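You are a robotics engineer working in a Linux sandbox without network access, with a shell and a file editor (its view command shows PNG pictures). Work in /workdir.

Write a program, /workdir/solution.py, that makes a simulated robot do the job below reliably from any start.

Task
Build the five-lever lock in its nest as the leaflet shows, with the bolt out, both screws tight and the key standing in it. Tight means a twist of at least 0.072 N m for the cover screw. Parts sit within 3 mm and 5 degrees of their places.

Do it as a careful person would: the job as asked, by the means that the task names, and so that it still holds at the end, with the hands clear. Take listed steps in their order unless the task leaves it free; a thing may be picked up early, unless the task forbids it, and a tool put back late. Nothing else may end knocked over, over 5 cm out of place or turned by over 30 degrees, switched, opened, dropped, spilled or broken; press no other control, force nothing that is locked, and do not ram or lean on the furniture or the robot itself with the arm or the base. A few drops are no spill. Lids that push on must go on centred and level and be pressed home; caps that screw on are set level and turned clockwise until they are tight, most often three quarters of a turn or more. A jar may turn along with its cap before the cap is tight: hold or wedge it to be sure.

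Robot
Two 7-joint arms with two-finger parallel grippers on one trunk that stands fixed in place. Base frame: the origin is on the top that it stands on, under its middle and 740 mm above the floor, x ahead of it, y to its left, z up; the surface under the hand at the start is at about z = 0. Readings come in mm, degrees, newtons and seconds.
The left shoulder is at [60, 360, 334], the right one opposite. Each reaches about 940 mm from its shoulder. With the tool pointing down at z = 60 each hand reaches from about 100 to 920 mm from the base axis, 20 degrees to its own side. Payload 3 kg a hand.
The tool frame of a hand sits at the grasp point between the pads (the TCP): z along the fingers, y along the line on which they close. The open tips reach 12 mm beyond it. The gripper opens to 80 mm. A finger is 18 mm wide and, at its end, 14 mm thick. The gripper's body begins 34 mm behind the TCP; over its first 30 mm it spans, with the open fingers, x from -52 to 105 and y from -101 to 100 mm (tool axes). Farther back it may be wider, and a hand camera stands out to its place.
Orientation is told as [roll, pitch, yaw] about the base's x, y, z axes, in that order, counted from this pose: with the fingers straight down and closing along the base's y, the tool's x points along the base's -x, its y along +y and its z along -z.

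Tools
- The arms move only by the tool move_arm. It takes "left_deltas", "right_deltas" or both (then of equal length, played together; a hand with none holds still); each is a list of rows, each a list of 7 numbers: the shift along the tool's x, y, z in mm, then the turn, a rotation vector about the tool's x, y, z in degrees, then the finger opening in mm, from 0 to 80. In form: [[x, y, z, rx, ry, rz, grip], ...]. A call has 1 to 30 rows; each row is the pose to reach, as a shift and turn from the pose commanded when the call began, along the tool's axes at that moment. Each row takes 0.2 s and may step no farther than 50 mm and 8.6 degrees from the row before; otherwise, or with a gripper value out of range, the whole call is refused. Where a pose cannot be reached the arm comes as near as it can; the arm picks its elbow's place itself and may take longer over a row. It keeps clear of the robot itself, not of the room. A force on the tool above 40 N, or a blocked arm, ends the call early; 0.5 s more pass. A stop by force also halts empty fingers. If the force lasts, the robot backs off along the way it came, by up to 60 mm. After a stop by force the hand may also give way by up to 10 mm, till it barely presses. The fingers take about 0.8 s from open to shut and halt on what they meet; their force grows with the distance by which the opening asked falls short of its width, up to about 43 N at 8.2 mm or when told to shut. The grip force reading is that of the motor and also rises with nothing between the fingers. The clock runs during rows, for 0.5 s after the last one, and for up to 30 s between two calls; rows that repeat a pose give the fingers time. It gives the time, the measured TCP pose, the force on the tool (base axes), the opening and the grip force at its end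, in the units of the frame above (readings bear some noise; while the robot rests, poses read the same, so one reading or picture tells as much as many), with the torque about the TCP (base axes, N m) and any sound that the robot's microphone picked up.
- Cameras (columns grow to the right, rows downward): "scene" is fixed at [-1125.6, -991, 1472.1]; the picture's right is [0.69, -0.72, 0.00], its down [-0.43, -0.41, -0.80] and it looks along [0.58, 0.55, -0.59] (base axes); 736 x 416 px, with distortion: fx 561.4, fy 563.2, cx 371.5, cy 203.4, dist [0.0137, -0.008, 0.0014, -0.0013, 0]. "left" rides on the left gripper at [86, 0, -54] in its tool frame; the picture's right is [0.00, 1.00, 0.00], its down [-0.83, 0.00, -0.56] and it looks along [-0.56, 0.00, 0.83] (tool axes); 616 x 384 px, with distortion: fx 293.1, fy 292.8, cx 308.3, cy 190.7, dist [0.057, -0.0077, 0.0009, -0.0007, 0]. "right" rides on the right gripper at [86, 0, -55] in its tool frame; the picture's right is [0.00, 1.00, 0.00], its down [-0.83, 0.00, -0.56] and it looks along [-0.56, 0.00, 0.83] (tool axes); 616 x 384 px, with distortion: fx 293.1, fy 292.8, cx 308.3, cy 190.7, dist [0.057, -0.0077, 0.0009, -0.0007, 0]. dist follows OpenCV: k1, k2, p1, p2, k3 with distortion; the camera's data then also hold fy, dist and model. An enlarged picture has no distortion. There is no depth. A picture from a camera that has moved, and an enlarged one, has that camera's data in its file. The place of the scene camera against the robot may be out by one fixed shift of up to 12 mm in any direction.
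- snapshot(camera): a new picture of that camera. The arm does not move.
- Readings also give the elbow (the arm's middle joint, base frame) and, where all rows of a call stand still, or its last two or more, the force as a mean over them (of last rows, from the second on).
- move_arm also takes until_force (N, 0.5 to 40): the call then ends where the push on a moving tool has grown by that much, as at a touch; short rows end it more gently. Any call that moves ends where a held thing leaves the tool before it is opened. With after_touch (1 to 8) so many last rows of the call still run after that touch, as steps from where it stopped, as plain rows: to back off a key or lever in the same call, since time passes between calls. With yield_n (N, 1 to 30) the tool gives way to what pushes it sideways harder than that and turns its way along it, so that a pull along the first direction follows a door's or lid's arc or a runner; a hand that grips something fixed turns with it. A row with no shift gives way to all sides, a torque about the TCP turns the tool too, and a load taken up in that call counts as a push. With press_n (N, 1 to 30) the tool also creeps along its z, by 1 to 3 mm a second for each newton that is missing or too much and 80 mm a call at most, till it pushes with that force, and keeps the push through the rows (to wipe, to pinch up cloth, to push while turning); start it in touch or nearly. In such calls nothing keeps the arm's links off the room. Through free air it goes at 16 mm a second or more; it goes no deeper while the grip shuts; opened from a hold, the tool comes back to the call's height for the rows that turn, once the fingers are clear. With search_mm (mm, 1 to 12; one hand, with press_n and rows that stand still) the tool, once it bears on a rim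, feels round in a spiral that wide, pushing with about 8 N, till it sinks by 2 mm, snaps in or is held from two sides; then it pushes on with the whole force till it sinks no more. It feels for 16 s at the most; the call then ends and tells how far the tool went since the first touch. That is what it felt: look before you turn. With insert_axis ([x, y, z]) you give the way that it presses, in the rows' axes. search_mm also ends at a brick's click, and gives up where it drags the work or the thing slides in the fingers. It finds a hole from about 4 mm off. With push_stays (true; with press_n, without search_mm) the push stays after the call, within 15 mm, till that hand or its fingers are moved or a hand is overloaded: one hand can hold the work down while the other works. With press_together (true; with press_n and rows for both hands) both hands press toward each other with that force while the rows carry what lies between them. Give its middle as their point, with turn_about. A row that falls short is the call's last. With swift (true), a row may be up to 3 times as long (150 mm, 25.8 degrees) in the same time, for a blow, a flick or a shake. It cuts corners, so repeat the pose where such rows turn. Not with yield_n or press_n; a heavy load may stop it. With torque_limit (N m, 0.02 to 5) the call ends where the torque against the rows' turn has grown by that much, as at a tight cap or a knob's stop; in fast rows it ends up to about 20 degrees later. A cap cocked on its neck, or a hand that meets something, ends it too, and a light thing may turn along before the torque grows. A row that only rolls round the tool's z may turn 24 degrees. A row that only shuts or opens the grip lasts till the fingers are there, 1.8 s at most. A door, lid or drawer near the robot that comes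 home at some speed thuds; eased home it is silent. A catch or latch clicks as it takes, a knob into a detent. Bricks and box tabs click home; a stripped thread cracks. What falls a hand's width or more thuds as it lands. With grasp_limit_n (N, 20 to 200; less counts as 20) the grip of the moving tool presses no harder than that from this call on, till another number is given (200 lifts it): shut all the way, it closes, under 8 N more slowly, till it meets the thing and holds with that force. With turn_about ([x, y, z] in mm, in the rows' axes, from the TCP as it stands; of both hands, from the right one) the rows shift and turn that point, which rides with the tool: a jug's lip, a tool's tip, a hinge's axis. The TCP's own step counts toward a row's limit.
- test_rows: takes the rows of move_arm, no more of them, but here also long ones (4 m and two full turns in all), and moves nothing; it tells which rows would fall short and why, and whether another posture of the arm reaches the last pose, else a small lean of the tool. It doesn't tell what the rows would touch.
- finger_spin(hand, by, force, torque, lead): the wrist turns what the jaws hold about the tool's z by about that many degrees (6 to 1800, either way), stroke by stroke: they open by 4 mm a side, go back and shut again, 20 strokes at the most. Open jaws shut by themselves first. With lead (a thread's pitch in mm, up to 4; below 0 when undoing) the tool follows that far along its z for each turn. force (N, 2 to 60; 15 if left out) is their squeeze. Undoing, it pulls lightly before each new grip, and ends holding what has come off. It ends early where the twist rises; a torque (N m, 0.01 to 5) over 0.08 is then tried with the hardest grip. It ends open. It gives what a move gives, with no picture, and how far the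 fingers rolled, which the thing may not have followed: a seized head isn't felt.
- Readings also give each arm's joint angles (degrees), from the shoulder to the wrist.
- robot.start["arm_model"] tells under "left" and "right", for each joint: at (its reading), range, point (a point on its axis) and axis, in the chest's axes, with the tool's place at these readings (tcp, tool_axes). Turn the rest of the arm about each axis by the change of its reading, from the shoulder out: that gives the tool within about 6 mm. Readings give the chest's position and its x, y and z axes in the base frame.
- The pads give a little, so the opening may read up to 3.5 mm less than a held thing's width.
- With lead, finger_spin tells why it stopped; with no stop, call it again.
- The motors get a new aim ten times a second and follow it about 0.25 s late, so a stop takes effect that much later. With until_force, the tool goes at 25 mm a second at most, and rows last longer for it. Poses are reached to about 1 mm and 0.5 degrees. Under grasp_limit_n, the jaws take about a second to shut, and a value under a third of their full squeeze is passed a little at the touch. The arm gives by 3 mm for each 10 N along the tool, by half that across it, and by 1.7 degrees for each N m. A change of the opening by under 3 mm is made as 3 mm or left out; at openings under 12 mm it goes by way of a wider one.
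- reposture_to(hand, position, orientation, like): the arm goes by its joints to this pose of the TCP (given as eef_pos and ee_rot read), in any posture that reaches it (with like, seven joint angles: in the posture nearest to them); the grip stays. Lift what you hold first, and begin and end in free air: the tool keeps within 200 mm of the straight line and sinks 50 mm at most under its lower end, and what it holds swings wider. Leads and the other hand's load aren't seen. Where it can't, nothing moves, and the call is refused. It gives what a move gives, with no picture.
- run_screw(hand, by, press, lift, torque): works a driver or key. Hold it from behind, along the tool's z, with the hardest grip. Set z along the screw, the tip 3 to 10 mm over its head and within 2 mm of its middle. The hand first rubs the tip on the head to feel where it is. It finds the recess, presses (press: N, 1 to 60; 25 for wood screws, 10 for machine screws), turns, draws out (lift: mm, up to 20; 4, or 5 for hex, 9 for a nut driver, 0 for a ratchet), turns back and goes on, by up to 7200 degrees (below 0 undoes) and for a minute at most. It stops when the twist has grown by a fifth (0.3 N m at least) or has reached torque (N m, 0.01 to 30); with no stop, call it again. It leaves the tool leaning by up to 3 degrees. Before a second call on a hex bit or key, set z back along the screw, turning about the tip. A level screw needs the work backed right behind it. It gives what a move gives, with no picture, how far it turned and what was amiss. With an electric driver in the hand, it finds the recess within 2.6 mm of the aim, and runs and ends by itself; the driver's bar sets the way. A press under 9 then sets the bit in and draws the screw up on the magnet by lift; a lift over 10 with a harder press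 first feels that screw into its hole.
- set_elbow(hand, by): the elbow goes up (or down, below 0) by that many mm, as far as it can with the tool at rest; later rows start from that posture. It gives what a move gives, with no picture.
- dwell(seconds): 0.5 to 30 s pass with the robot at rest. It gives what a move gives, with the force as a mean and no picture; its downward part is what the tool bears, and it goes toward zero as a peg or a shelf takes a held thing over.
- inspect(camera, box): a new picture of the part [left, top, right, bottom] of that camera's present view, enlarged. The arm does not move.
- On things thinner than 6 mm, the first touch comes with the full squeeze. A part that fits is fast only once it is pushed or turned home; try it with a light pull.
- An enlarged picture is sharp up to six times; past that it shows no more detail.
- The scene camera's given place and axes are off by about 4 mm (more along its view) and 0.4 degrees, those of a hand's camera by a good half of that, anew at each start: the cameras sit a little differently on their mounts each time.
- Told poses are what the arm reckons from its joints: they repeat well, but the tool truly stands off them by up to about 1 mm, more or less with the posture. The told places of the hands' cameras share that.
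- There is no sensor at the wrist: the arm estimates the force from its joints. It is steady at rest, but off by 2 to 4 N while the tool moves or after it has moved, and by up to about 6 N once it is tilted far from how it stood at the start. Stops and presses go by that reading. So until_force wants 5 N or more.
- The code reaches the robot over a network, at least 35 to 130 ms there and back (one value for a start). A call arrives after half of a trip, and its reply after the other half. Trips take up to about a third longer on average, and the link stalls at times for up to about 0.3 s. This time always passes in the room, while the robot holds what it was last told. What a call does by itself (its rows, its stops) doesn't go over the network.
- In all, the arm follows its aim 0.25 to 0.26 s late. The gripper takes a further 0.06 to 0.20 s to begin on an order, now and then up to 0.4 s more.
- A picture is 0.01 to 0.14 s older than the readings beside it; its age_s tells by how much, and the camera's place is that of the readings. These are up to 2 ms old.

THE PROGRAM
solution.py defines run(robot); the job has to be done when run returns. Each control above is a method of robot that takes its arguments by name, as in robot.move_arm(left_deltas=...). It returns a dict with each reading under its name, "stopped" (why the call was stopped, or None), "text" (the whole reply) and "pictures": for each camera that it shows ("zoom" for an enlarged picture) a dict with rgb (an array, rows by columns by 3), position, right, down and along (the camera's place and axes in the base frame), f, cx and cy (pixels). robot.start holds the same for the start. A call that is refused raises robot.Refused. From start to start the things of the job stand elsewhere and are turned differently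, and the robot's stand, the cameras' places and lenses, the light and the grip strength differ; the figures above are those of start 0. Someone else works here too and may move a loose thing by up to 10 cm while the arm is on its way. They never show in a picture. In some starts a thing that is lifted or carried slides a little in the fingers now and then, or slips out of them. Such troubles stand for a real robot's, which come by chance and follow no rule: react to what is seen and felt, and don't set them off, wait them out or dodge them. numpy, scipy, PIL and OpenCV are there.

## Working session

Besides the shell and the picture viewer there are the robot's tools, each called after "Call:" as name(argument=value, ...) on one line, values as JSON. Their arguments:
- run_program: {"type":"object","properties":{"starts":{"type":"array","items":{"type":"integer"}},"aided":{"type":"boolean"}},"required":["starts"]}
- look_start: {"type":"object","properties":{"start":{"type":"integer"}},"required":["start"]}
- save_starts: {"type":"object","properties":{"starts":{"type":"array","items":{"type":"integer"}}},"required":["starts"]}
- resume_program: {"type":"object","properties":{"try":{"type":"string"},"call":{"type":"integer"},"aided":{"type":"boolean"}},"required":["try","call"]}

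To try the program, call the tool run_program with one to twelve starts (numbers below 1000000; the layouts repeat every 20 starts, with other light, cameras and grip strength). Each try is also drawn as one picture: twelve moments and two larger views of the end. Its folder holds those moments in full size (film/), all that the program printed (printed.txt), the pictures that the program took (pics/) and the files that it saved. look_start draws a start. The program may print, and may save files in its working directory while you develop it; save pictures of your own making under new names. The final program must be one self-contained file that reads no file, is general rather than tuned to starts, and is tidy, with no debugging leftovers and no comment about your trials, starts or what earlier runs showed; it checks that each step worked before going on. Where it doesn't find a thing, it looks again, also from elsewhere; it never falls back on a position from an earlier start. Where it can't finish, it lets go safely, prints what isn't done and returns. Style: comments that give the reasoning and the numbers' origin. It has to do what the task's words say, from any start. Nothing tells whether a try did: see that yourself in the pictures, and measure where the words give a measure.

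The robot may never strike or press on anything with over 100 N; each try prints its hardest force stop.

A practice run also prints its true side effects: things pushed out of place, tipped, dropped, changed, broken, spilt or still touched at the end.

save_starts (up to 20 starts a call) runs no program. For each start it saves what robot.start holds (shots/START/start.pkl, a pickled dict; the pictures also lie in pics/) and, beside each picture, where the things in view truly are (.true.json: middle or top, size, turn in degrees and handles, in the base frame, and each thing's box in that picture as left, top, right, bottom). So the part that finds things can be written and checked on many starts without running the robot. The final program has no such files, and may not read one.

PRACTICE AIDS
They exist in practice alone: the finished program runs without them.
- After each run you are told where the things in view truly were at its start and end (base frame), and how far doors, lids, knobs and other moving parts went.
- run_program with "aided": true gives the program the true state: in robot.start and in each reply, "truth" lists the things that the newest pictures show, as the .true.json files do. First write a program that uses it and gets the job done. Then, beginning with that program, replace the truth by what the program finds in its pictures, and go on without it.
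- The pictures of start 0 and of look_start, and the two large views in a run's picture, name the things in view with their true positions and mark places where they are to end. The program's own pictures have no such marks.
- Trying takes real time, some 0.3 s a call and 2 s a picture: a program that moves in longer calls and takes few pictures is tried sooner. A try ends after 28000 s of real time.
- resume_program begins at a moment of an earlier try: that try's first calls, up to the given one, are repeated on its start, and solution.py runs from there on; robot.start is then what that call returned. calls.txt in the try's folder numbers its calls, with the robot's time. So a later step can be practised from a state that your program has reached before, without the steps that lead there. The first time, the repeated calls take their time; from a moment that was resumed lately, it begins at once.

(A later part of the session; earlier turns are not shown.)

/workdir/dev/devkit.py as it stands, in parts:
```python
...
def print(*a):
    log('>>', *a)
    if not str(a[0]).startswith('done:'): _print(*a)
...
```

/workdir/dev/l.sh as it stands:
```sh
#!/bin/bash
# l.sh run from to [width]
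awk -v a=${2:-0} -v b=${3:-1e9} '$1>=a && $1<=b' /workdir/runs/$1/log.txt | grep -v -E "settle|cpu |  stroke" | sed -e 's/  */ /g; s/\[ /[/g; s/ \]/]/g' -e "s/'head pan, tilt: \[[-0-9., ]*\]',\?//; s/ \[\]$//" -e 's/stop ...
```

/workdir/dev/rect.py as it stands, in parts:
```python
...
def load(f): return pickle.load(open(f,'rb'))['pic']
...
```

View /tmp/m.png

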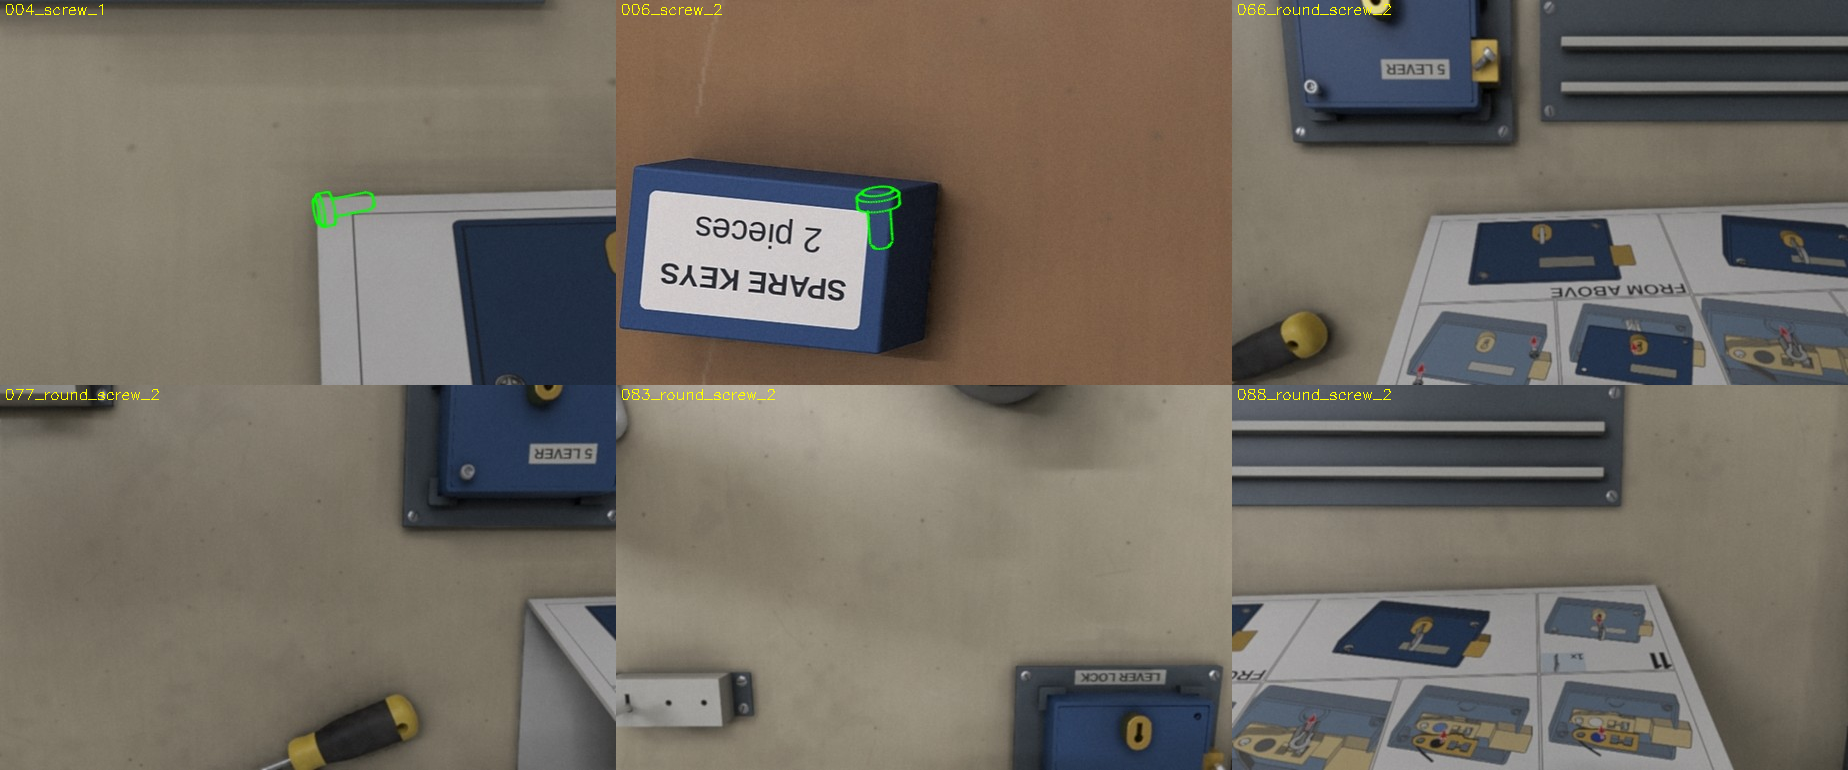

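View /workdir/runs/056_start153/007_panorama.jpg

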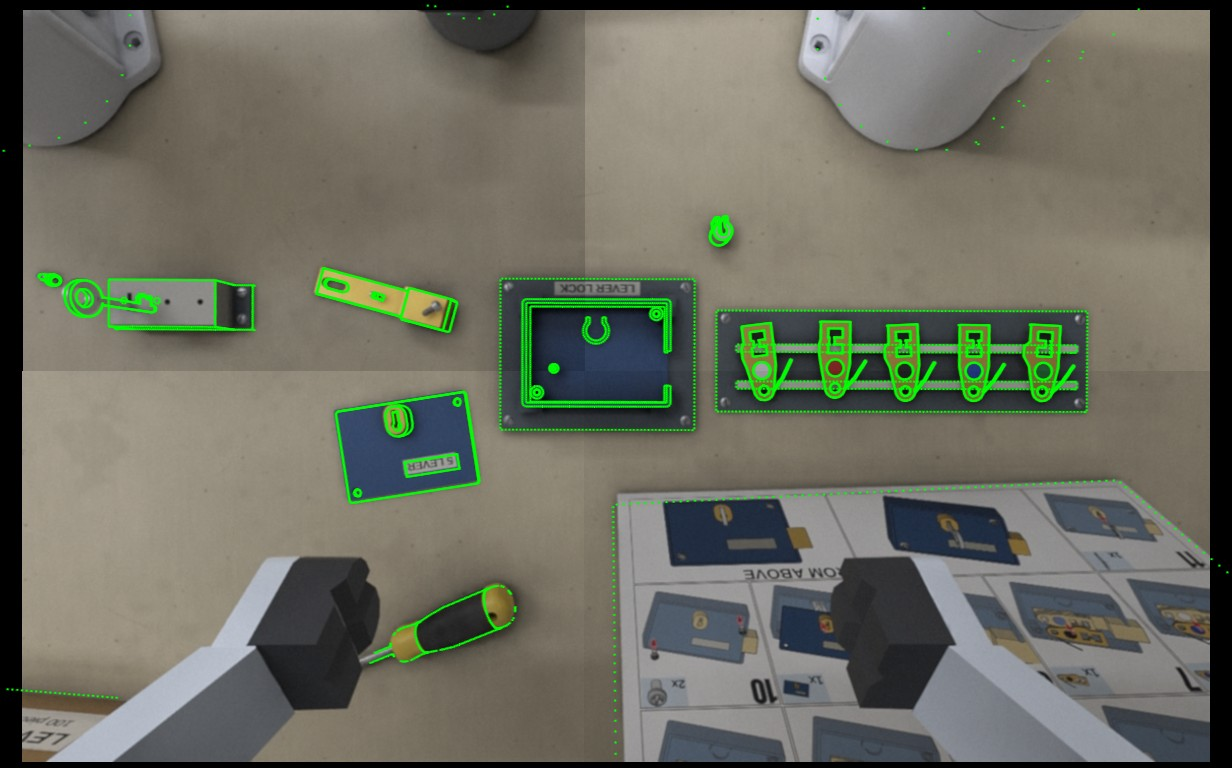

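```bash
cd /workdir; cat src/30_vision.py; cat dev/lib.py
```

```text
# ----------------------------------------------------------------------------------------------
# Seeing: fit an edge model to pictures
# ----------------------------------------------------------------------------------------------

def told_camera(picture):
    axes = np.array([picture['right'], picture['down'], picture['along']], float).T
    return frame(picture['position'], Rotation.from_matrix(axes).as_matrix())


class View:
    """An undistorted picture, the pose of its camera (eye), and the hand that took it."""

    def __init__(self, picture, eye, hand, tool):
        self.rgb = picture['rgb']
        self.image = cv2.GaussianBlur(self.rgb.astype(np.float32), (0, 0), 0.6)
        self.eye, self.hand, self.tool = eye, hand, tool
        self.screens = [(jaws_shape(hand.gap), tool)]  # (shape, pose) of what blocks the sight
        self.gap = hand.gap  #DEV
        self.focal, self.centre = picture['f'], np.array([picture['cx'], picture['cy']], float)
        self.size = np.array(self.rgb.shape[1::-1])

    def project(self, points):
        Q = apply(inv(self.eye), points)
        return self.centre + self.focal * Q[..., :2] / np.maximum(Q[..., 2:], 1)

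    def inside(self, pixels, margin=3):
        return (pixels > margin).all(-1) & (pixels < self.size - 1 - margin).all(-1)

    def colours(self, pixels):
        pixels = pixels.astype(np.float32)
        return cv2.remap(self.image, pixels[..., 0], pixels[..., 1], cv2.INTER_LINEAR, borderMode=cv2.BORDER_REPLICATE)

    def scale(self, points):
        """Pixels per mm at these points."""
        return self.focal / np.linalg.norm(points - self.eye[:3, 3], axis=-1)

    def screened(self, points, screens=()):
        hidden = np.zeros(len(points), bool)
        for shape, T in [*self.screens, *screens]:
            back = inv(T)
            P, eye = apply(back, points), apply(back, self.eye[:3, 3])
            middle, radius = shape.ball
            ray = (P - eye) / np.linalg.norm(P - eye, axis=1)[:, None]
            near = np.linalg.norm(np.cross(ray, middle - eye), axis=1) < radius
            if near.any():
                hidden[near] |= shape.hides(P[near], eye, -0.05)
        return hidden

    def unexplained(self, screens=(), margin=0.0):
        """A mask of the picture without the screens and so many mm round them."""
        mask = np.ones(self.size[::-1], np.uint8)
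        for shape, T in [*self.screens, *screens]:
            width = int(np.clip(margin * self.scale(T[:3, 3]), 2, 12))
            for solid in shape.solids:
                if not solid.plain and apply(inv(self.eye) @ T, solid.corners)[:, 2].min() > 20:
                    hull = cv2.convexHull(self.project(apply(T, solid.corners)).astype(np.int32))
                    cv2.fillPoly(mask, [hull], 0)
                    cv2.polylines(mask, [hull], True, 0, 2 * width)
            for pixel in self.project(apply(T, shape.points)).astype(int).tolist():
                cv2.circle(mask, pixel, width, 0, -1)
        return mask

    def between_edges(self, screens):
        """A mask of the picture without the edges that the screens show, so that what lies on them is left."""
        mask = self.unexplained()
        for shape, T in screens:
            k = self.visible(shape, T, [screen for screen in screens if screen[1] is not T])
            ends = [self.project(apply(T, shape.points[k] + a * shape.step * shape.along[k])) for a in (-0.5, 0.5)]
            px = self.scale(T[:3, 3])
            cv2.polylines(mask, np.stack(ends, 1).astype(np.int32), False, 0, math.ceil(2 * px))
            for P in shape.fixings:
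                cv2.circle(mask, self.project(apply(T, P)).astype(int).tolist(), round(6 * px), 0, -1)
        return mask

    def visible(self, shape, T, screens=()):
        """Indices of the edge points that should show."""
        k = shape.showing(apply(inv(T), self.eye[:3, 3]))
        k = k[self.inside(self.project(apply(T, shape.points[k])))]
        return k[~self.screened(apply(T, shape.points[k]), screens)]

    def tangents(self, shape, T, k):
        pixels = self.project(apply(T, shape.points[k]))
        step = self.project(apply(T, shape.points[k] + 0.1 * shape.along[k])) - pixels
        return pixels, step / np.linalg.norm(step, axis=1)[:, None]

    def edges(self, shape, T, k, reach):
        """The best picture edge within reach mm across each point: its pixel, normal and a weight of 0 to 1."""
        pixels, tangent = self.tangents(shape, T, k)
        normal = np.c_[-tangent[:, 1], tangent[:, 0]]
        scale = np.median(self.scale(apply(T, shape.points[k])))
        r = max(reach * scale, 1.5)
        s = np.arange(-int(r + 5), int(r + 5) + 1)
        across = pixels[:, None] + s[None, :, None] * normal[:, None]
        spread = 0.3 * min(shape.step * scale, 10)
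        profile = np.mean([self.colours(across + a * spread * tangent[:, None]) for a in (-1, -0.5, 0, 0.5, 1)], 0)
        slope = np.linalg.norm(gaussian_filter1d(profile, 0.9, axis=1, order=1), axis=2)
        peak = (slope > np.roll(slope, 1, 1)) & (slope >= np.roll(slope, -1, 1)) & (np.abs(s) <= r)
        # Near edges count for more, and strong ones only a little more, so that highlights don't win.
        j = (peak * np.minimum(slope, 3 + 0.25 * slope) * np.exp(-(s / r) ** 2)).argmax(1)
        i = np.arange(len(k))
        a, b, c = slope[i, j - 1], slope[i, j], slope[i, (j + 1) % len(s)]
        offset = s[j] + np.clip(0.5 * (a - c) / np.minimum(a - 2 * b + c, -1e-6), -0.5, 0.5)
        grain = max(0.5, 1.5 * np.percentile(slope, 30))
        weight = peak[i, j] * np.clip((b - grain) / (2 * grain), 0, 1)
        return pixels + offset[:, None] * normal, normal, weight

    def agreement(self, shape, T, screens=()):
        """The share of the expected edges that are there, with the right direction."""
        k = self.visible(shape, T, screens)
        if len(k) < 5:
            return 0.0
        pixels, tangent = self.tangents(shape, T, k)
        found, normal, weight = self.edges(shape, T, k, 0.35)
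        across, along = (np.linalg.norm(self.colours((found + step)[None]) - self.colours((found - step)[None]), axis=2)[0]
                         for step in (normal, tangent))
        # A pose that is mostly out of sight must not pass on a few edges.
        expected = max(len(k), 0.4 * len(shape.showing(apply(inv(T), self.eye[:3, 3]))))
        return (weight * (across > 1.5 * along)).sum() / expected


class Fit:
    """A pose found in pictures; its quality is the share of the expected edges that were there."""

    def __init__(self, pose, views, shape, screens=()):
        self.pose, self.views = pose, views
        self.quality = np.mean([view.agreement(shape, pose, screens) for view in views])
        # Hidden edges count against a fit here, or one that is sunk into a screen would win.
        self.merit = self.quality + np.mean([view.agreement(shape, pose) for view in views])
        self.shape = shape  #DEV


def best(fits):
    return max(fits, key=lambda fit: fit.merit, default=None)


def refine(views, shape, guess, spread, reaches=(2.0, 1.2, 0.8, 0.5, 0.35, 0.3), screens=(), about=None):
    """Move the guess till the shape's edges lie on those of the pictures.

    spread tells how far it is likely to be off (mm and degrees), along and about the axes of the
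    frame `about`; by default those of the base, at the shape's origin.
    """
    about = frame(guess[:3, 3]) if about is None else about
    rest = inv(about) @ guess
    prior = np.diag(1 / np.square(np.asarray(spread, float)))
    x = np.zeros(6)
    for reach in reaches:
        T = about @ from_six(x) @ rest
        nudged = [about @ from_six(x + 0.01 * e) @ rest for e in np.eye(6)]
        H, g = prior.copy(), -prior @ x
        for view in views:
            k = view.visible(shape, T, screens)
            if len(k) < 5:
                continue
            found, normal, weight = view.edges(shape, T, k, reach)
            scale = view.scale(apply(T, shape.points[k]))
            misses = [((view.project(apply(U, shape.points[k])) - found) * normal).sum(1) / scale for U in [T] + nudged]
            J = (np.array(misses[1:]) - misses[0]).T / 0.01
            # Neighbouring points share their errors, so each counts as good to 0.3 mm only.
            weight = weight / (1 + (misses[0] / (0.5 * reach)) ** 2) ** 2 / 0.3 ** 2
            H += J.T @ (weight[:, None] * J)
            g -= J.T @ (weight * misses[0])
        x += np.linalg.solve(H, g)
    return Fit(about @ from_six(x) @ rest, views, shape, screens)


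def scan(view, shape, guesses, reach, cell, keep=4, mask=None, plane=np.eye(4)):
    """Slide each guessed pose up to reach mm along the plane's x and y; return the best (score, pose).

    The picture is redrawn on a few planes at the heights of the shape's edges, where sliding the
    thing just shifts its edges.  The score compares edge directions only, so it depends on neither
    light nor colour.
    """
    eye = apply(inv(plane), view.eye[:3, 3])
    centre = apply(inv(plane) @ guesses[0], shape.ball[0])
    spacing = 1.5 * cell * abs(eye[2] - centre[2]) / reach  # keeps the parallax under a cell
    templates = []
    for T in guesses:
        k = shape.showing(apply(inv(T), view.eye[:3, 3]), 160)
        U = inv(plane) @ T
        ray, along = apply(U, shape.points[k]) - eye, shape.along[k] @ U[:3, :3].T
        layer = np.round((eye[2] + ray[:, 2] - centre[2]) / spacing).astype(int)
        ray /= ray[:, 2:]
        spot = eye + ray * (centre[2] + layer * spacing - eye[2])[:, None]
        along = along - ray * along[:, 2:]
        doubled = np.exp(2j * np.arctan2(along[:, 1], along[:, 0]))
        direction = np.round(np.angle(doubled) / np.pi * 6).astype(int) % 12
        crosswise = (doubled * doubled.sum().conj()).real < 0
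        templates.append(np.c_[crosswise, layer, direction, np.round((spot - centre)[:, :2] / cell).astype(int)])
    r, pad = math.ceil(reach / cell), int(np.abs(np.concatenate(templates)[:, 3:]).max())
    zoom = min(1.0, 1.3 / (cell * view.scale(apply(plane, centre))))
    image, mask = (cv2.resize(a, None, fx=zoom, fy=zoom, interpolation=cv2.INTER_AREA)
                   for a in (view.image, np.float32(view.unexplained() if mask is None else mask)))
    square = np.array(box(-1, 1, -1, 1), np.float32) * (r + pad)

    @functools.lru_cache(maxsize=None)
    def field(layer):
        pixels = view.project(apply(plane, centre + np.c_[square * cell, [layer * spacing] * 4]))
        warp = cv2.getPerspectiveTransform(square + (r + pad), ((pixels + 0.5) * zoom - 0.5).astype(np.float32))
        flat, seen = (cv2.warpPerspective(a, warp, (2 * (r + pad) + 1,) * 2, flags=cv2.INTER_LINEAR | cv2.WARP_INVERSE_MAP)
                      for a in (image, mask))
        gx, gy = cv2.Sobel(flat, -1, 1, 0, scale=1 / 8), cv2.Sobel(flat, -1, 0, 1, scale=1 / 8)
        xx, yy, xy = (cv2.transform(a * b, np.ones((1, 3))) for a, b in ((gx, gx), (gy, gy), (gx, gy)))
        norm = xx + yy + 12 + 4 * np.median((xx + yy)[::4, ::4])
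        return [cv2.GaussianBlur(cv2.erode(seen, None) * a / norm, (0, 0), 0.8) for a in (yy - xx, -2 * xy)]

    @functools.lru_cache(maxsize=None)
    def response(layer, direction):
        a = direction * np.pi / 6
        return cv2.addWeighted(field(layer)[0], 100 * np.cos(a), field(layer)[1], 100 * np.sin(a), 0, dtype=cv2.CV_16S)

    peaks = []
    for T, template in zip(guesses, templates):
        sums = np.zeros((2, 2 * r + 1, 2 * r + 1), np.int16)
        for group, layer, direction, u, v in (template + (0, 0, 0, pad, pad)).tolist():
            sums[group] += response(layer, direction)[v:v + 2 * r + 1, u:u + 2 * r + 1]
        # Lengthwise and crosswise edges both have to be there, or any long line would score well.
        score = cv2.multiply(np.maximum(sums[0], 0), sums[1], dtype=cv2.CV_32F)
        full = 100 ** 2 * (np.bincount(template[:, 0], minlength=2) + 2).prod()
        for _ in range(min(keep, math.ceil(reach / shape.ball[1]))):
            _, top, _, (u, v) = cv2.minMaxLoc(score)
            peaks.append((math.sqrt(max(top, 0) / full), plane @ shift((u - r) * cell, (v - r) * cell) @ inv(plane) @ T))
            cv2.circle(score, (u, v), int(shape.ball[1] / cell), 0, -1)
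    return distinct(peaks, shape, 4 * cell, keep)


def distinct(peaks, shape, within, keep):
    """The best of these (score, pose), without those whose points all lie near a better one's."""
    probes, kept, seen = shape.points[::len(shape.points) // 12], [], []
    for score, T in sorted(peaks, key=lambda peak: -peak[0]):
        P = apply(T, probes)
        if len(kept) < keep and all(np.linalg.norm(P - Q, axis=1).max() > within for Q in seen):
            kept.append((score, T))
            seen.append(P)
    return kept


def spun(shape, T, cell, sweep=180):
    """The pose T, turned about the vertical in steps that move no point by more than 2.5 cells."""
    middle, radius = shape.ball
    n = math.ceil(math.radians(sweep) * radius / (2.5 * cell))
    about = frame(apply(T, middle))
    return [about @ turn(rz=a) @ inv(about) @ T for a in np.linspace(-sweep, sweep, 2 * n + 1)[sweep == 180:]]


def hue_match(view, shape, T, reach=0.0):
    """Slide a pose by up to reach mm till it covers a patch whose hue differs from the ground; return (score, pose).

    This is for bright steel: its rim mirrors the bench, and its shadow has sharper edges than it has itself.
    """
    eye, middle, cell = view.eye[:3, 3], apply(T, shape.ball[0]), 0.35
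    sight = (middle - eye) / np.linalg.norm(middle - eye)
    across = np.linalg.svd(sight[None])[2][1:]
    n, r = round((shape.ball[1] + 2) / cell), round(reach / cell)
    grid = middle + cell * np.dstack(np.mgrid[-n - r:n + r + 1, -n - r:n + r + 1]) @ across
    hue = np.log(cv2.GaussianBlur(view.colours(view.project(grid)), (0, 0), 0.7) + 6)
    hue -= hue.mean(2, keepdims=True)
    inner = np.s_[r:r + 2 * n + 1, r:r + 2 * n + 1]
    behind = apply(inv(T), eye + 1.5 * (grid[inner].reshape(-1, 3) - eye))
    body = np.uint8(shape.hides(behind, apply(inv(T), eye), -0.1)).reshape(2 * n + 1, -1)
    inside, outside = (cell * cv2.distanceTransform(mask, cv2.DIST_L2, 3) for mask in (body, 1 - body))
    core, halo = inside > 1, (outside > 0) & (outside < 2)
    ground = np.median(hue[inner][halo], 0)
    contrast = np.linalg.norm(hue[inner][core] - ground, axis=1)
    grey = np.median(hue[inner][core][contrast >= np.median(contrast)], 0)
    alike = np.exp(-(np.linalg.norm(hue - grey, axis=2) / max(0.6 * np.linalg.norm(grey - ground), 0.07)) ** 4)
    scores = cv2.matchTemplate(np.float32(alike), np.float32(core / core.sum() - halo / halo.sum()), cv2.TM_CCORR)
    _, score, _, (v, u) = cv2.minMaxLoc(scores)
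    ray = middle + cell * np.array([u - r, v - r]) @ across - eye
    return score, shift(*(eye + ray * (middle - eye)[2] / ray[2] - middle)) @ T


def spots(view, screens, z=4.0, keep=12):
    """Places at height z where something small and unexplained shows: (strength, place), best first."""
    mask = view.unexplained(screens, 3.0)
    gx, gy = (cv2.Sobel(view.image.mean(2), -1, *order, scale=1 / 8) for order in ((1, 0), (0, 1)))
    weight = mask / (gx * gx + gy * gy + 25)
    px = view.focal / (view.eye[2, 3] - z)
    xx, yy, xy = (cv2.GaussianBlur(a * weight, (0, 0), 4 * px) for a in (gx * gx, gy * gy, gx * gy))
    strength = (xx + yy) / 2 - np.hypot((xx - yy) / 2, xy)  # great only where edges run in all directions
    found = []
    for _ in range(keep):
        _, top, _, pixel = cv2.minMaxLoc(strength)
        ray = view.eye[:3, :3] @ np.r_[(pixel - view.centre) / view.focal, 1]
        found.append((top, view.eye[:3, 3] + ray * (z - view.eye[2, 3]) / ray[2]))
        cv2.circle(strength, pixel, int(18 * px), 0, -1)
    return found


import sys,glob,pickle,os,time,json
for f in sorted(glob.glob('/workdir/src/[1-7]*.py')): exec(compile(open(f).read(),f,'exec'))
_clock=[0]
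def log(*a): print(*a)
def keep(*a): pass
def keep_all(*a): pass
def show(*a): pass
def note_truth(*a): pass
def keep_round(*a): pass
def mishap(h,p,o): return p,o
import types
SHAPES={k:v for k,v in [*globals().items(),*LEVERS.items()] if isinstance(v,Shape)}
def loadp(f): return pickle.load(open(f,'rb'))
def overlay(view, items, S=2):
    im=cv2.resize(view.rgb[...,::-1],None,fx=S,fy=S,interpolation=cv2.INTER_CUBIC)
    for it in items:
        shape,T=it[:2]; col=it[2] if len(it)>2 else (0,255,0)
        k=view.visible(shape,T, it[3] if len(it)>3 else ())
        for u,v in view.project(apply(T,shape.points[k])):
            cv2.circle(im,(int(round(((u+.5)*S-.5)*16)),int(round(((v+.5)*S-.5)*16))),14,col,-1,cv2.LINE_AA,4)
    return im
def stack(ims, cols, out):
    h=max(i.shape[0] for i in ims); w=max(i.shape[1] for i in ims); rows=(len(ims)+cols-1)//cols
    W=np.zeros((rows*h,cols*w,3),np.uint8)
    for k,i in enumerate(ims): W[k//cols*h:k//cols*h+i.shape[0],k%cols*w:k%cols*w+i.shape[1]]=i
    cv2.imwrite(out,W)
np.set_printoptions(precision=2,suppress=True,linewidth=160)

def loadv(f):
    d=loadp(f); p=d['pic']
    if 'png' in p: p['rgb']=cv2.imdecode(p['png'],1)
    v=View(p,d['eye'],types.SimpleNamespace(gap=d['gap']),d['tool']); v.poses=d['poses']; v.scr=[(SHAPES[n],T) for n,T in d.get('screens',[]) if n]
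    return v
def truth_of(s):
    out={}
    for f in sorted(glob.glob(f'/workdir/shots/{s%20}/pics/*.true.json')):
        tr=json.load(open(f)); tr=tr if isinstance(tr,list) else tr.get('things',tr)
        for t in tr: out[(t['name'],tuple(t['centre']))]=t
    return list(out.values())

def pano(tiles, full):
    """offline stand-in for Hand.panorama"""
    f=2*full.focal; c=(full.centre+.5)*2-.5; size=full.size*2
    rgb=cv2.resize(full.rgb,tuple(size),interpolation=cv2.INTER_CUBIC)
    for t in tiles:
        k=f/t.focal; M=np.array([[k,0,c[0]-k*t.centre[0]],[0,k,c[1]-k*t.centre[1]]])
        cv2.warpAffine(t.rgb,M,tuple(size),rgb,cv2.INTER_LINEAR,cv2.BORDER_TRANSPARENT)
    v=View(dict(rgb=rgb,f=f,cx=c[0],cy=c[1]),full.eye,full.hand,full.tool)
    return v
def survey_of(s):
    fs=sorted(glob.glob(f'/workdir/runs/037_start{s}/0*.pkl')); V=[loadv(f) for f in fs]
    return V[0],V[1],pano(V[3:7],V[2]),pano(V[8:12],V[7])
```

```bash
cd /workdir; cat src/20_shapes.py
```

```text
# ----------------------------------------------------------------------------------------------
# Edge models.  All sizes were measured in enlarged hand-camera pictures, to about 0.1 mm.
# ----------------------------------------------------------------------------------------------

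def arc(cx, cy, r, start=0, end=360, n=24):
    a = np.radians(np.linspace(start, end, n + 1))
    if end - start == 360:
        a = a[:-1]
    return list(zip(cx + r * np.cos(a), cy + r * np.sin(a)))


def box(x0, x1, y0, y1, r=0.0, n=1):
    if not r:
        return [(x1, y1), (x0, y1), (x0, y0), (x1, y0)]
    return (arc(x1 - r, y1 - r, r, 0, 90, n) + arc(x0 + r, y1 - r, r, 90, 180, n)
            + arc(x0 + r, y0 + r, r, 180, 270, n) + arc(x1 - r, y0 + r, r, 270, 360, n))


def keyhole(cx, cy, r, half, length):
    """A circle with a slot toward -y; the outline starts and ends at the slot's far end."""
    a = math.degrees(math.asin(half / r))
    return [(cx + half, cy - length)] + arc(cx, cy, r, a - 90, 270 - a, 14) + [(cx - half, cy - length)]


class Solid:
    """An outline with holes, drawn out from z0 to z1 of its own frame."""

    def __init__(self, outline, holes, z0, z1, pose):
        self.back = inv(pose)
        self.corners = apply(pose, [(x, y, z) for x, y in outline for z in (z0, z1)])
        self.plain = z1 <= 3 and np.ptp(outline, axis=0).prod() > 1600  # a thin, bare plate: small things show on it
        self.lo = np.r_[np.min(outline, 0) - 1, z0]
        self.hi = np.r_[np.max(outline, 0) + 1, z1]
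        self.cells = min(10, 1200 / (self.hi - self.lo)[:2].max())  # map cells per mm
        mask = np.zeros(self.cell(self.hi)[::-1] + 2, np.uint8)
        for points, value in [(outline, 1)] + [(hole, 0) for hole in holes]:
            cv2.fillPoly(mask, [self.cell(np.array(points))], value)
        inside, outside = (cv2.distanceTransform(m, cv2.DIST_L2, 3) for m in (mask, 1 - mask))
        self.depth = (inside - mask - outside) / self.cells  # mm inside the outline

    def cell(self, P):
        return np.round((P[..., :2] - self.lo[:2]) * self.cells).astype(np.int32)

    def distance(self, points):
        """How far each point is from this; below 0 inside."""
        P = apply(self.back, points)
        nearest = np.clip(P, self.lo, self.hi)
        depth = self.depth[tuple(self.cell(nearest).T[::-1])]
        inside = np.minimum(depth, np.minimum(P[:, 2] - self.lo[2], self.hi[2] - P[:, 2]))
        return np.where(inside > 0, -inside, np.sqrt(((P - nearest) ** 2).sum(1) + np.minimum(depth, 0) ** 2))

    def hides(self, points, eye, inset):
        """Whether the sight line from each point to the eye runs deeper than inset through this."""
        P = apply(self.back, points)
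        ray = apply(self.back, eye) - P
        length = np.linalg.norm(ray, axis=1)
        ray /= length[:, None]
        ray[np.abs(ray) < 1e-6] = 1e-6
        ta, tb = (self.lo + [0, 0, inset] - P) / ray, (self.hi - [0, 0, inset] - P) / ray
        t0 = np.maximum(np.minimum(ta, tb).max(1), 0.3)
        t1 = np.minimum(np.maximum(ta, tb).min(1), length)
        hidden = t1 > t0
        if hidden.any():
            t = t0[hidden, None] + (t1 - t0)[hidden, None] * np.linspace(0, 1, 40)
            cell = self.cell(P[hidden, None, :2] + t[..., None] * ray[hidden, None, :2])
            hidden[hidden] = (self.depth[cell[..., 1], cell[..., 0]] > inset).any(1)
        return hidden


class Shape:
    """Points along the edges of a thing, about step mm apart, and the solids that it is made of."""

    def __init__(self, step):
        self.step = step
        self.points, self.along = np.zeros((0, 3)), np.zeros((0, 3))
        self.faces = np.zeros((0, 2, 3))  # set on round surfaces, which show an edge only in outline
        self.solids, self.fixings = [], []
        self.pose = np.eye(4)  # frame in which the next pieces are given

    def line(self, a, b, faces=((0, 0, 0), (0, 0, 0))):
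        a, b = apply(self.pose, [a, b])
        length = np.linalg.norm(b - a)
        if length > 0.05:
            n = max(1, round(length / self.step))
            self.points = np.r_[self.points, a + (np.arange(n)[:, None] + 0.5) / n * (b - a)]
            self.along = np.r_[self.along, [(b - a) / length] * n]
            self.faces = np.r_[self.faces, [np.array(faces) @ self.pose[:3, :3].T] * n]

    def loop(self, outline, z, closed=True):
        for a, b in zip(outline, outline[1:] + outline[:1] * closed):
            self.line((*a, z), (*b, z))

    def solid(self, outline, z0, z1, holes=()):
        self.solids.append(Solid(outline, holes, z0, z1, self.pose))

    def fix(self, places, z):
        """The heads of the screws that hold it to the bench."""
        for x, y in places:
            self.solid(arc(x, y, 4.5), z, z + 3)
            self.fixings.append((x, y, z))

    def prism(self, outline, z0, z1, holes=(), foot=True):
        self.solid(outline, z0, z1, holes)
        for points in (outline, *holes):
            self.loop(points, z1)
            if foot:
                self.loop(points, z0)
            side = np.roll(points, -1, 0) - np.array(points)
            normals = np.c_[side[:, 1], -side[:, 0], 0 * side[:, 0]] / np.linalg.norm(side, axis=1)[:, None]
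            for p, before, after in zip(points, np.roll(normals, 1, 0), normals):
                smooth = before @ after > 0.6
                self.line((*p, z0), (*p, z1), (before * smooth, after * smooth))

    def lathe(self, profile, rings, n=24):
        """A turned body from (radius, z) pairs; rings lists the pairs that show as circles."""
        for (r0, z0), (r1, z1) in zip(profile, profile[1:]):
            self.solid(arc(0, 0, min(r0, r1)), z0, z1)
            for a in np.arange(n) * 2 * np.pi / n:
                faces = [((z1 - z0) * np.cos(b), (z1 - z0) * np.sin(b), r0 - r1) for b in (a - np.pi / n, a + np.pi / n)]
                self.line((r0 * np.cos(a), r0 * np.sin(a), z0), (r1 * np.cos(a), r1 * np.sin(a), z1), faces)
        for i in rings:
            self.loop(arc(0, 0, profile[i][0], n=n), profile[i][1])

    def ball(self):
        """Middle and radius of a ball round the whole."""
        points = np.concatenate([self.points] + [solid.corners for solid in self.solids])
        middle = (points.min(0) + points.max(0)) / 2
        return middle, np.linalg.norm(points - middle, axis=1).max()

    def distance(self, points):
        return np.min([solid.distance(points) for solid in self.solids], 0)

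    def hides(self, points, eye, inset):
        hidden = np.zeros(len(points), bool)
        for solid in self.solids:
            hidden |= solid.hides(points, eye, inset)
        return hidden

    def showing(self, eye, most=10000):
        """Indices of edge points that an eye at this place sees, thinned out to about so many."""
        sight = eye - self.points
        sight /= np.linalg.norm(sight, axis=1)[:, None]
        in_outline = np.einsum('nij,nj->ni', self.faces, sight).prod(1) <= 0
        end_on = np.abs((self.along * sight).sum(1)) > 0.97
        k = np.flatnonzero(in_outline & ~end_on)
        k = k[::1 + len(k) // most]
        return k[~self.hides(self.points[k], eye, 0.15)]


# The case's frame: origin on the bench under its middle, x from the bolt's opening toward the
# pivot, y away from the keyhole.
FLOOR, RIM, BOSS_TOP = 11.0, 32.4, 30.0
PIVOT = (34.0, 12.0)
KEYHOLE = (1.0, -19.0)
BOSSES = ((47.0, 31.0), (-47.0, -31.0))
ROOM_CORNER = shift(-600, 450) @ turn(rz=90)  # the nest is screwed to a bench that stands in a corner


def case_shape():
    s = Shape(1.5)
    outer = box(-58, 58, -42, 42, 3, 3)
    inner = [(-58, 25.6), (-55, 25.6), (-55, 39), (55, 39), (55, -39), (-55, -39), (-55, -1.6), (-58, -1.6)]
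    s.solid(outer, 0, FLOOR)
    s.prism(outer[:8] + inner + outer[8:], FLOOR, RIM, foot=False)
    s.loop(inner, FLOOR, closed=False)
    for x, y in BOSSES:
        s.prism(arc(x, y, 5), FLOOR, BOSS_TOP - 0.5, [arc(x, y, 2.35)], foot=False)
    s.prism(arc(*PIVOT, 3.5), FLOOR, 26.5, foot=False)
    s.prism(arc(*PIVOT, 1.65), 26.5, 29.75, foot=False)
    s.prism(keyhole(*KEYHOLE, 10.65, 7.95, 11) + keyhole(*KEYHOLE, 8.05, 5.1, 11)[::-1], FLOOR, 13.9, foot=False)
    return s


def corners(x, y):
    return list(itertools.product((-x, x), (-y, y)))


def nest_shape():
    """In the case's frame."""
    s = Shape(3.0)
    s.prism(box(-80, 80, -62.2, 62.2), 0, 8, foot=False)
    for sx, sy in corners(1, 1):
        corner = ((45, 42.3), (58.3, 42.3), (58.3, 30), (64.3, 30), (64.3, 48.3), (45, 48.3))
        s.solid([(sx * x, sy * y) for x, y in corner], 8, 16)
    s.fix(corners(73, 55), 8)
    return s


def rack_shape():
    s = Shape(3.0)
    s.prism(box(-155, 155, -42, 42), 0, 4, foot=False)
    for y in (-10.2, 19.9):
        s.prism(box(-140, 140, y - 3, y + 3), 4, 12, foot=False)
    s.fix(corners(148, 35), 4)
    return s


def block_shape():
    s = Shape(1.5)
    s.prism(box(-57, 57, -18.5, 18.5), 0, 3.5, foot=False)
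    s.prism(box(-42, 42, -18.5, 18.5), 3.5, 27, foot=False)
    for x in (-4, -30):
        s.loop(arc(x, 2, 2.5, n=8), 27)
    s.fix(corners(50.5, 11.7), 3.5)
    return s


def leaflet_shape():
    """An A3 sheet that leans back toward +x on a folded foot."""
    s = Shape(6.0)
    sheet = [(-96, -210, 0), (-96, 210, 0), (47, 210, 265), (47, -210, 265)]
    for a, b in zip(sheet, sheet[1:] + sheet[:1]):
        s.line(a, b)
    s.pose = turn(rx=90)
    s.solid([(-96, 0), (47, 265), (96, 0)], -210, 210)
    return s


def carton_shape():
    s = Shape(4.0)
    s.prism(box(-80, 80, -60, 60), 0, 90)
    return s


def post_shape(*stages):
    """A stack of cylinders, each given as (radius, top)."""
    s = Shape(30.0)
    for radius, top in stages:
        s.prism(arc(0, 0, radius), 0, top, foot=False)
    return s


def bolt_head_shape():
    s = Shape(1.0)
    s.prism(box(-57, -21.7, -13, 13, 0.8), 0, 18)
    return s


def bolt_shape():
    s = bolt_head_shape()
    s.prism(box(-21.7, 56.9, -11, 11), 0, 2.9, [arc(49.3, 0, 4.1, -90, 90, 4) + arc(36.4, 0, 4.1, 90, 270, 4)])
    s.prism(box(2.2, 6.2, -2, 2), 2.9, 15.2)  # the stump
    s.loop(box(3.2, 5.2, -1, 1), 17.9)
    return s


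def lever_shape(belly, gate):
    """Origin in the pivot hole.  The five differ in the belly's depth and the gate's place."""
    s = Shape(0.9)
    outline = ([(-54, 12), (-54, -12), (-40, -12), (-35.8, -12 - belly), (-27.8, -12 - belly), (-20.3, -12)]
               + arc(0, 0, 8, -72, 72, 6) + [(-20.1, 12)])
    window = [(-48.6, 5.9), (-48.6, -5.9), (-41.3, -5.9), (-41.3, gate - 2.25), (-35.6, gate - 2.25), (-35.6, -5.9),
              (-28.4, -5.9), (-28.4, 5.9), (-35.6, 5.9), (-35.6, gate + 2.25), (-41.3, gate + 2.25), (-41.3, 5.9)]
    s.prism(outline, 0, 2, [window, arc(0, 0, 4.15, n=8)], foot=False)
    s.loop(arc(*DOT, 7), 2)
    for side in (-1, 1):  # the spring
        s.loop([(x + 0.38 * side, y + 0.5 * side) for x, y in ((1.1, 7.6), (-8.2, 16.1), (-22.6, 25.1))], 1.7, False)
    return s


def curtain_shape():
    s = Shape(0.6)
    s.prism(keyhole(0, 0, 7.5, 4.6, 11.4) + keyhole(0, 0, 3.4, 2.1, 11.4)[::-1], 0, 18.5)
    return s


def cover_shape(s):
    """Add the cover to the shape s."""
    x, y = KEYHOLE
    s.prism(box(-54.55, 54.55, -38.6, 38.6, 1.5), 0, 2.4, [arc(*b, 3.0, n=8) for b in BOSSES])
    s.prism(arc(x, y, 8.4, 0, 180, 8) + arc(x, y - 8.1, 8.4, 180, 360, 8), 2.4, 14.3, [keyhole(x, y, 3.42, 2.05, 11.7)])
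    s.prism(box(-40.2, 4.0, 11.95, 24.1), 2.3, 2.4, foot=False)  # the label
    return s


def shut_case_shape():
    s = case_shape()
    s.pose = shift(z=BOSS_TOP)
    return cover_shape(s)


def screw_shape(shank=True):
    """An M5 x 12 pan head screw; origin under the head, z from the tip toward the head."""
    s = Shape(0.5)
    if shank:
        s.lathe([(1.75, -12), (2.45, -10.8), (2.45, 0)], [0])
    s.lathe([(4.6, 0), (4.6, 3.0), (3.4, 4.2)], [0, 1, 2])
    return s


def key_shape():
    """Origin at the tip, z up the shaft, the bit toward -y as in the keyhole."""
    s = Shape(0.7)
    s.lathe([(1.9, 0), (2.9, 1.5), (2.9, 52.3)], [0, 1])
    s.pose = turn(ry=-90)  # from here on, x runs up the shaft
    cuts = [(3.9 + 2.32 * (i + end), -depth) for i, depth in enumerate((9.7, 7.3, 8.9, 10.5, 8.1)) for end in (0, 1)]
    s.prism([(3.9, -2), *cuts, (15.5, -2)], -1.3, 1.3)
    s.prism(arc(63.1, 0, 13), -2, 2, [arc(65.1, 0, 6.5)])
    return s


def driver_shape():
    """Origin at the tip, z toward the handle's end."""
    s = Shape(1.5)
    s.lathe([(0.8, 0), (2.85, 4.2), (3.0, 15.8), (3.05, 100)], [2])
    s.lathe([(6, 100), (10.6, 103), (12.3, 106), (13.1, 110), (12.1, 121), (12.4, 126.3), (14.2, 136), (15.9, 148),
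             (16.2, 189), (15.9, 196), (15.0, 199), (12.8, 202), (7, 205)], [5, 8])
    return s


@functools.lru_cache(maxsize=None)
def jaws_shape(gap):
    """Both fingers in the tool's frame: the pads' sharp edges, and the whole as a screen."""
    s = Shape(0.5)
    for side in (-1, 1):
        s.pose = shift(y=side * gap / 2)
        for a, b in (((8.96, 9.47, -4.7), (8.87, 9.53, 8.4)), ((8.82, 14.47, -4.8), (8.62, 14.45, 8.3)),
                     ((8.95, 8.8, -5.70), (8.75, 1.0, -5.57)), ((-8.75, 0.9, -5.58), (-8.82, 7.9, -5.74)),
                     ((6.91, 1.0, 10.97), (7.02, 8.9, 11.10))):
            s.line(np.multiply(a, (1, side, 1)), np.multiply(b, (1, side, 1)))
        s.pose = s.pose @ frame(axes=[[0, 0, 1], [1, 0, 0], [0, 1, 0]])
        outline = [(-0.4, 12), (15, 12), (15, -5), (40, -36), (22, -36), (8, -6.2), (-0.4, -6.2)]
        s.solid([(side * y, z) for y, z in outline], -9.5, 9.5)
    return s


DOT = (-16.4, 0.0)
CASE, NEST, RACK, BLOCK = case_shape(), nest_shape(), rack_shape(), block_shape()
LEAFLET, CARTON = leaflet_shape(), carton_shape()
ARM_FOOT, MAST = post_shape((92, 30), (82, 140), (65, 400)), post_shape((46, 40), (22, 300))
BOLT, BOLT_HEAD, CURTAIN = bolt_shape(), bolt_head_shape(), curtain_shape()
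COVER, SHUT_CASE = cover_shape(Shape(1.0)), shut_case_shape()
SCREW, HEAD, KEY, DRIVER = screw_shape(), screw_shape(shank=False), key_shape(), driver_shape()
# In the leaflet's order, steps 3 to 7, lowest first.
LEVERS = {'red': lever_shape(1.15, -2.9), 'green': lever_shape(4.7, 3.05), 'white': lever_shape(2.35, -1.45),
          'blue': lever_shape(0.0, 1.55), 'black': lever_shape(3.55, 0.05)}
```

```bash
cd /workdir; for r in 154 156; do grep -n -B7 "was stopped" runs/056_start$r/log.txt | grep -v -E "settle|cpu" | sed 's/  */ /g' | cut -c1-330; echo; done
```

```text
278- 692.7 uneasy left 26.8 [ 120. 31. -85. 123. -141. -64. 195.]
279- 692.7 uneasy left 29.7 [ 65. 16. -41. 122. -141. -62. 226.]
280- 692.7 uneasy left 15.2 [ 104. 51. -67. 94. -153. -82. 122.]
281- 698.1 limber left 22.6 [ 29. 11. -1. 157. -85. -26. 26.] [-25. 17. 51. 158. -86. -14. 22.] 
282- 700.3 foretold [ -21. 3. 45. 147. -130. -24. 83.] [ -4. 2. 28. 148. -128. -24. 81.]
283- 701.8 limber left 21.9 [ -4. 2. 28. 148. -128. -24. 81.] [ -19. 3. 43. 147. -129. -24. 82.] 
284- 703.9 ! left [356.4 153.6 236.9] miss [-16.14 -41.57 -41.77] F [-0.8, 0.3, 0.7] gap 79.4 0.1 q [ 10 -6 11 141 -152 -33 119] ['left hand out of reach, approached as far as the arm can: row 3 (row 3: joint 6, 7 at its end (1 is at the shoulder); short by 23.0 mm and 4.0 degrees)']
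285: 703.9 >> the left arm was stopped on its way

221- 452.2 075_screw_1 q 0.81 [ 193.99 -239.54 5.16 31.56 72.73 -39.36] 
222- 453.9 076_screw_1_stereo q 0.83 [ 194.17 -239.73 3.95 31.62 72.34 -39.73] flat
223- 459.9 grip short 0.5 off [ 0.38 -0.09 -0.14] right [ 194.2 -238. 15.8] miss [ 0.14 -0.1 -0.12] F [1.1, 1.0, -0.3] gap 8.4 22.0 q [ 50 20 13 163 -53 51 7] ['head pan, tilt: [7.4, 69.4]']
224- 464.0 077_screw_1_held q 0.58 [ 247.99 -157.37 10.2 51.35 88.54 -44.84] change [ 1.63 3.92 -0.01 0.03 -21.89 0.53] slid q 0.58 [ 1.63 3.92 -0.01 0.03 -21.89 0.53]
225- 464.0 >> the screw 1 has slid too far in the fingers
226- 467.9 limber right 0.8 [ 53. -16. 17. 158. -33. 76. -32.] [ 66. -15. 4. 157. -36. 78. -29.] 
227- 473.0 ! right [ 192.1 -232.5 157. ] miss [ -0.12 -0.52 108.52] F [2.9, 1.3, -1.3] gap 8.4 21.6 q [ 72 -4 17 169 -41 82 -11] ["right hand out of reach, approached as far as the arm can: row 1 (row 1: the arm would meet the robot's body; short by 13.0 mm and 0.0 degrees)", 'head pan, tilt: [7.4, 69.4]']
228: 473.0 >> the right arm was stopped on its way
--
460-1021.4 uneasy left 30.6 [ 92. 22. -52. 125. -149. -46. 244.]
461-1021.4 uneasy left 27.3 [ 124. 37. -90. 126. -137. -67. 190.]
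462-1021.4 uneasy left 15.1 [ 106. 51. -70. 96. -152. -82. 120.]
463-1021.4 uneasy left 29.9 [ 61. 14. -36. 122. -144. -62. 228.]
464-1026.2 limber left 22.6 [ 28. 15. -1. 148. -105. -30. 49.] [ -15. 23. 46. 142. -139. -19. 81.] 
465-1029.0 limber left 22.5 [ -16. 7. 41. 143. -137. -28. 92.] [ -20. 8. 46. 143. -139. -27. 94.] 
466-1031.0 ! left [349.7 140.8 223.7] miss [-22.88 -55.17 -55.65] F [-1.8, -0.4, -0.1] gap 80.0 0.1 q [ -85 6 108 139 -155 -33 120] ['left hand out of reach, approached as far as the arm can: row 2 (row 2: joint 6, 7 at its end (1 is at the shoulder); short by 7.0 mm and 1.0 degrees)', 'head pan, tilt: [7.4, 69.4]']
467:1031.0 >> the left arm was stopped on its way
```

```bash
cd /workdir; dev/l.sh 056_start154 655 704 210 | head -50; python3 -c "
import pickle;d=pickle.load(open('shots/13/start.pkl','rb'));print(d['arm_model']['left']['range'],d['arm_model']['right']['range'])"; cat dev/fake.py
```

```text
 659.5 limber left 0.7 [54. 39. 17. 107. 8. 8. -33.] [54. 39. 17. 107. 8. 8. -33.] REFUSED
 659.5 092_key q 0.94 [267.04 -323.59 3.49 1.32 -1.66 -90.42] 
 661.0 093_key_stereo q 0.94 [266.78 -323.56 3.67 0.96 -1.49 -90.53] flat
 667.0 grip short 0.3 off [0.03 0.21 -0.44] left [265.3 -320.9 76.] miss [0.21 0.25 0.63] F [-0.6, 0.5, 3.2] gap 24.7 19.6 q [58 44 16 108 7 2 -31]
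 668.5 limber left 0.7 [58. 40. 16. 109. 7. 4. -30.] [58. 40. 16. 109. 7. 4. -30.] REFUSED
 670.3 limber left 0.4 [50. 35. 22. 119. 8. 0. -33.] [50. 35. 22. 119. 8. 0. -33.] REFUSED
 672.1 awkward left 4.0 [31. 27. 35. 137. 7. -7. -37.]
 673.6 limber left 0.3 [5. 22. 54. 153. 1. -12. -38.] [5. 22. 54. 153. 1. -12. -38.] REFUSED
 678.2 limber left 0.3 [-29. 18. 77. 168. -12. -15. -34.] [37. 10. 2. 159. -72. -24. 22.] 
 681.9 095_case q 0.93 [303.85 47.51 0.55 0.12 -0.05 -90.15] change [0.03 0.82 0.22 0.01 0.03 -0.28]
 681.9 096_key_held q 0.90 [285.7 45.37 50.14 0.9 -1.72 -90.42] change [0.3 0.12 0.02 0.59 -0.39 1.51]
 689.6 seat off [-0.28 -0.35 -0.4]
 692.7 097_key q 0.96 [285.13 46.63 11.34 0.33 0.07 -89.32] 
 692.7 placed key off [-0.08 0.3 -0.17 0.06 0.21 0.83]
 692.7 >> done: put in the key
 692.7 uneasy left 24.8 [67. 43. -40. 102. -140. -73. 188.]
 692.7 uneasy left 20.9 [72. 48. -33. 89. -156. -77. 166.]
 692.7 uneasy left 3.8 [-60. 24. 106. 152. -29. 42. 71.]
 692.7 uneasy left 13.7 [103. 59. -64. 96. -145. -75. 120.]
 692.7 uneasy left 4.4 [-67. 31. 97. 155. -11. 35. 87.]
 692.7 uneasy left 15.3 [93. 28. -51. 119. -152. -51. 159.]
 692.7 uneasy left 27.4 [63. 32. -34. 100. -150. -78. 198.]
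 692.7 uneasy left 7.9 [90. 25. -44. 119. -161. -48. 125.]
 692.7 test left  row 4, 5, 6, 7, 8, 9, 10 (row 4: joint 6, 7 at its end; short by 8.0 mm;AP)
 692.7 uneasy left 23.0 [80. 44. -47. 88. -153. -87. 163.]
 692.7 uneasy left 26.8 [120. 31. -85. 123. -141. -64. 195.]
 692.7 uneasy left 29.7 [65. 16. -41. 122. -141. -62. 226.]
 692.7 uneasy left 15.2 [104. 51. -67. 94. -153. -82. 122.]
 698.1 limber left 22.6 [29. 11. -1. 157. -85. -26. 26.] [-25. 17. 51. 158. -86. -14. 22.] 
 700.3 foretold [-21. 3. 45. 147. -130. -24. 83.] [-4. 2. 28. 148. -128. -24. 81.]
 701.8 limber left 21.9 [-4. 2. 28. 148. -128. -24. 81.] [-19. 3. 43. 147. -129. -24. 82.] 
 703.9 ! left [356.4 153.6 236.9] miss [-16.14 -41.57 -41.77] F [-0.8, 0.3, 0.7] gap 79.4 0.1 q [10 -6 11 141 -152 -33 119] ['left hand out of reach, approached as far as the arm can: row 3 (row 3: joint 6, 7 a
 703.9 >> the left arm was stopped on its way
 703.9 >> not done: 
[[-164.0, 164.0], [-99.0, 99.0], [-164.0, 164.0], [6.0, 174.0], [-164.0, 164.0], [-33.0, 179.0], [-209.0, 119.0]] [[-164.0, 164.0], [-99.0, 99.0], [-164.0, 164.0], [6.0, 174.0], [-164.0, 164.0], [-33.0, 179.0], [-209.0, 119.0]]
exec(open('/workdir/dev/lib.py').read())
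class Fake:
    Refused=KeyError
    def __init__(s,n): s.start=loadp(f'/workdir/shots/{n}/start.pkl')
def job_of(n):
    job=Job(Fake(n)); screws=list(job.screws)
    extra=[dict(name='lock case',centre=(303,{15:98,17:-52}[n],0),yaw=-90)] if n in (15,17) else []
    for t in truth_of(n)+extra:
        c,a,name=np.array(t['centre'],float),t['yaw'],t['name']
        T=frame((c[0],c[1],0))@turn(rz=a)
        if name=='lock case':
            job.case.pose=job.nest.pose=T; job.room.corner=T@ROOM_CORNER; job.rack.pose=shift(3,255)@T; job.block.pose=shift(-40,-345)@T
        elif name=='deadbolt': job.bolt.pose=T
        elif name.endswith('dot lever'): next(l for l in job.levers if l.colour==name.split('-')[0]).pose=T@shift(22.5,-5.5,12)
        elif 'curtain' in name: job.curtain.pose=T@shift(0,1.95)
        elif name=='lock cover': job.cover.pose=T
        elif name=='lever key': job.key.pose=T@shift(0,0,3)
        elif name=='cover screw' and screws:
            s=screws.pop(0); s.pose=frame((c[0],c[1],c[2]-4))@turn(rz=a+180)@shift(3.5)@s.rests[0]
        elif name=='leaflet': job.leaflet.pose=T@turn(rz=90)
        elif name=='stock carton': job.carton.pose=T
        elif 'screwdriver' in name: job.driver.pose=T@turn(rz=180)@shift(-102)@job.driver.rests[0]
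    return job
```

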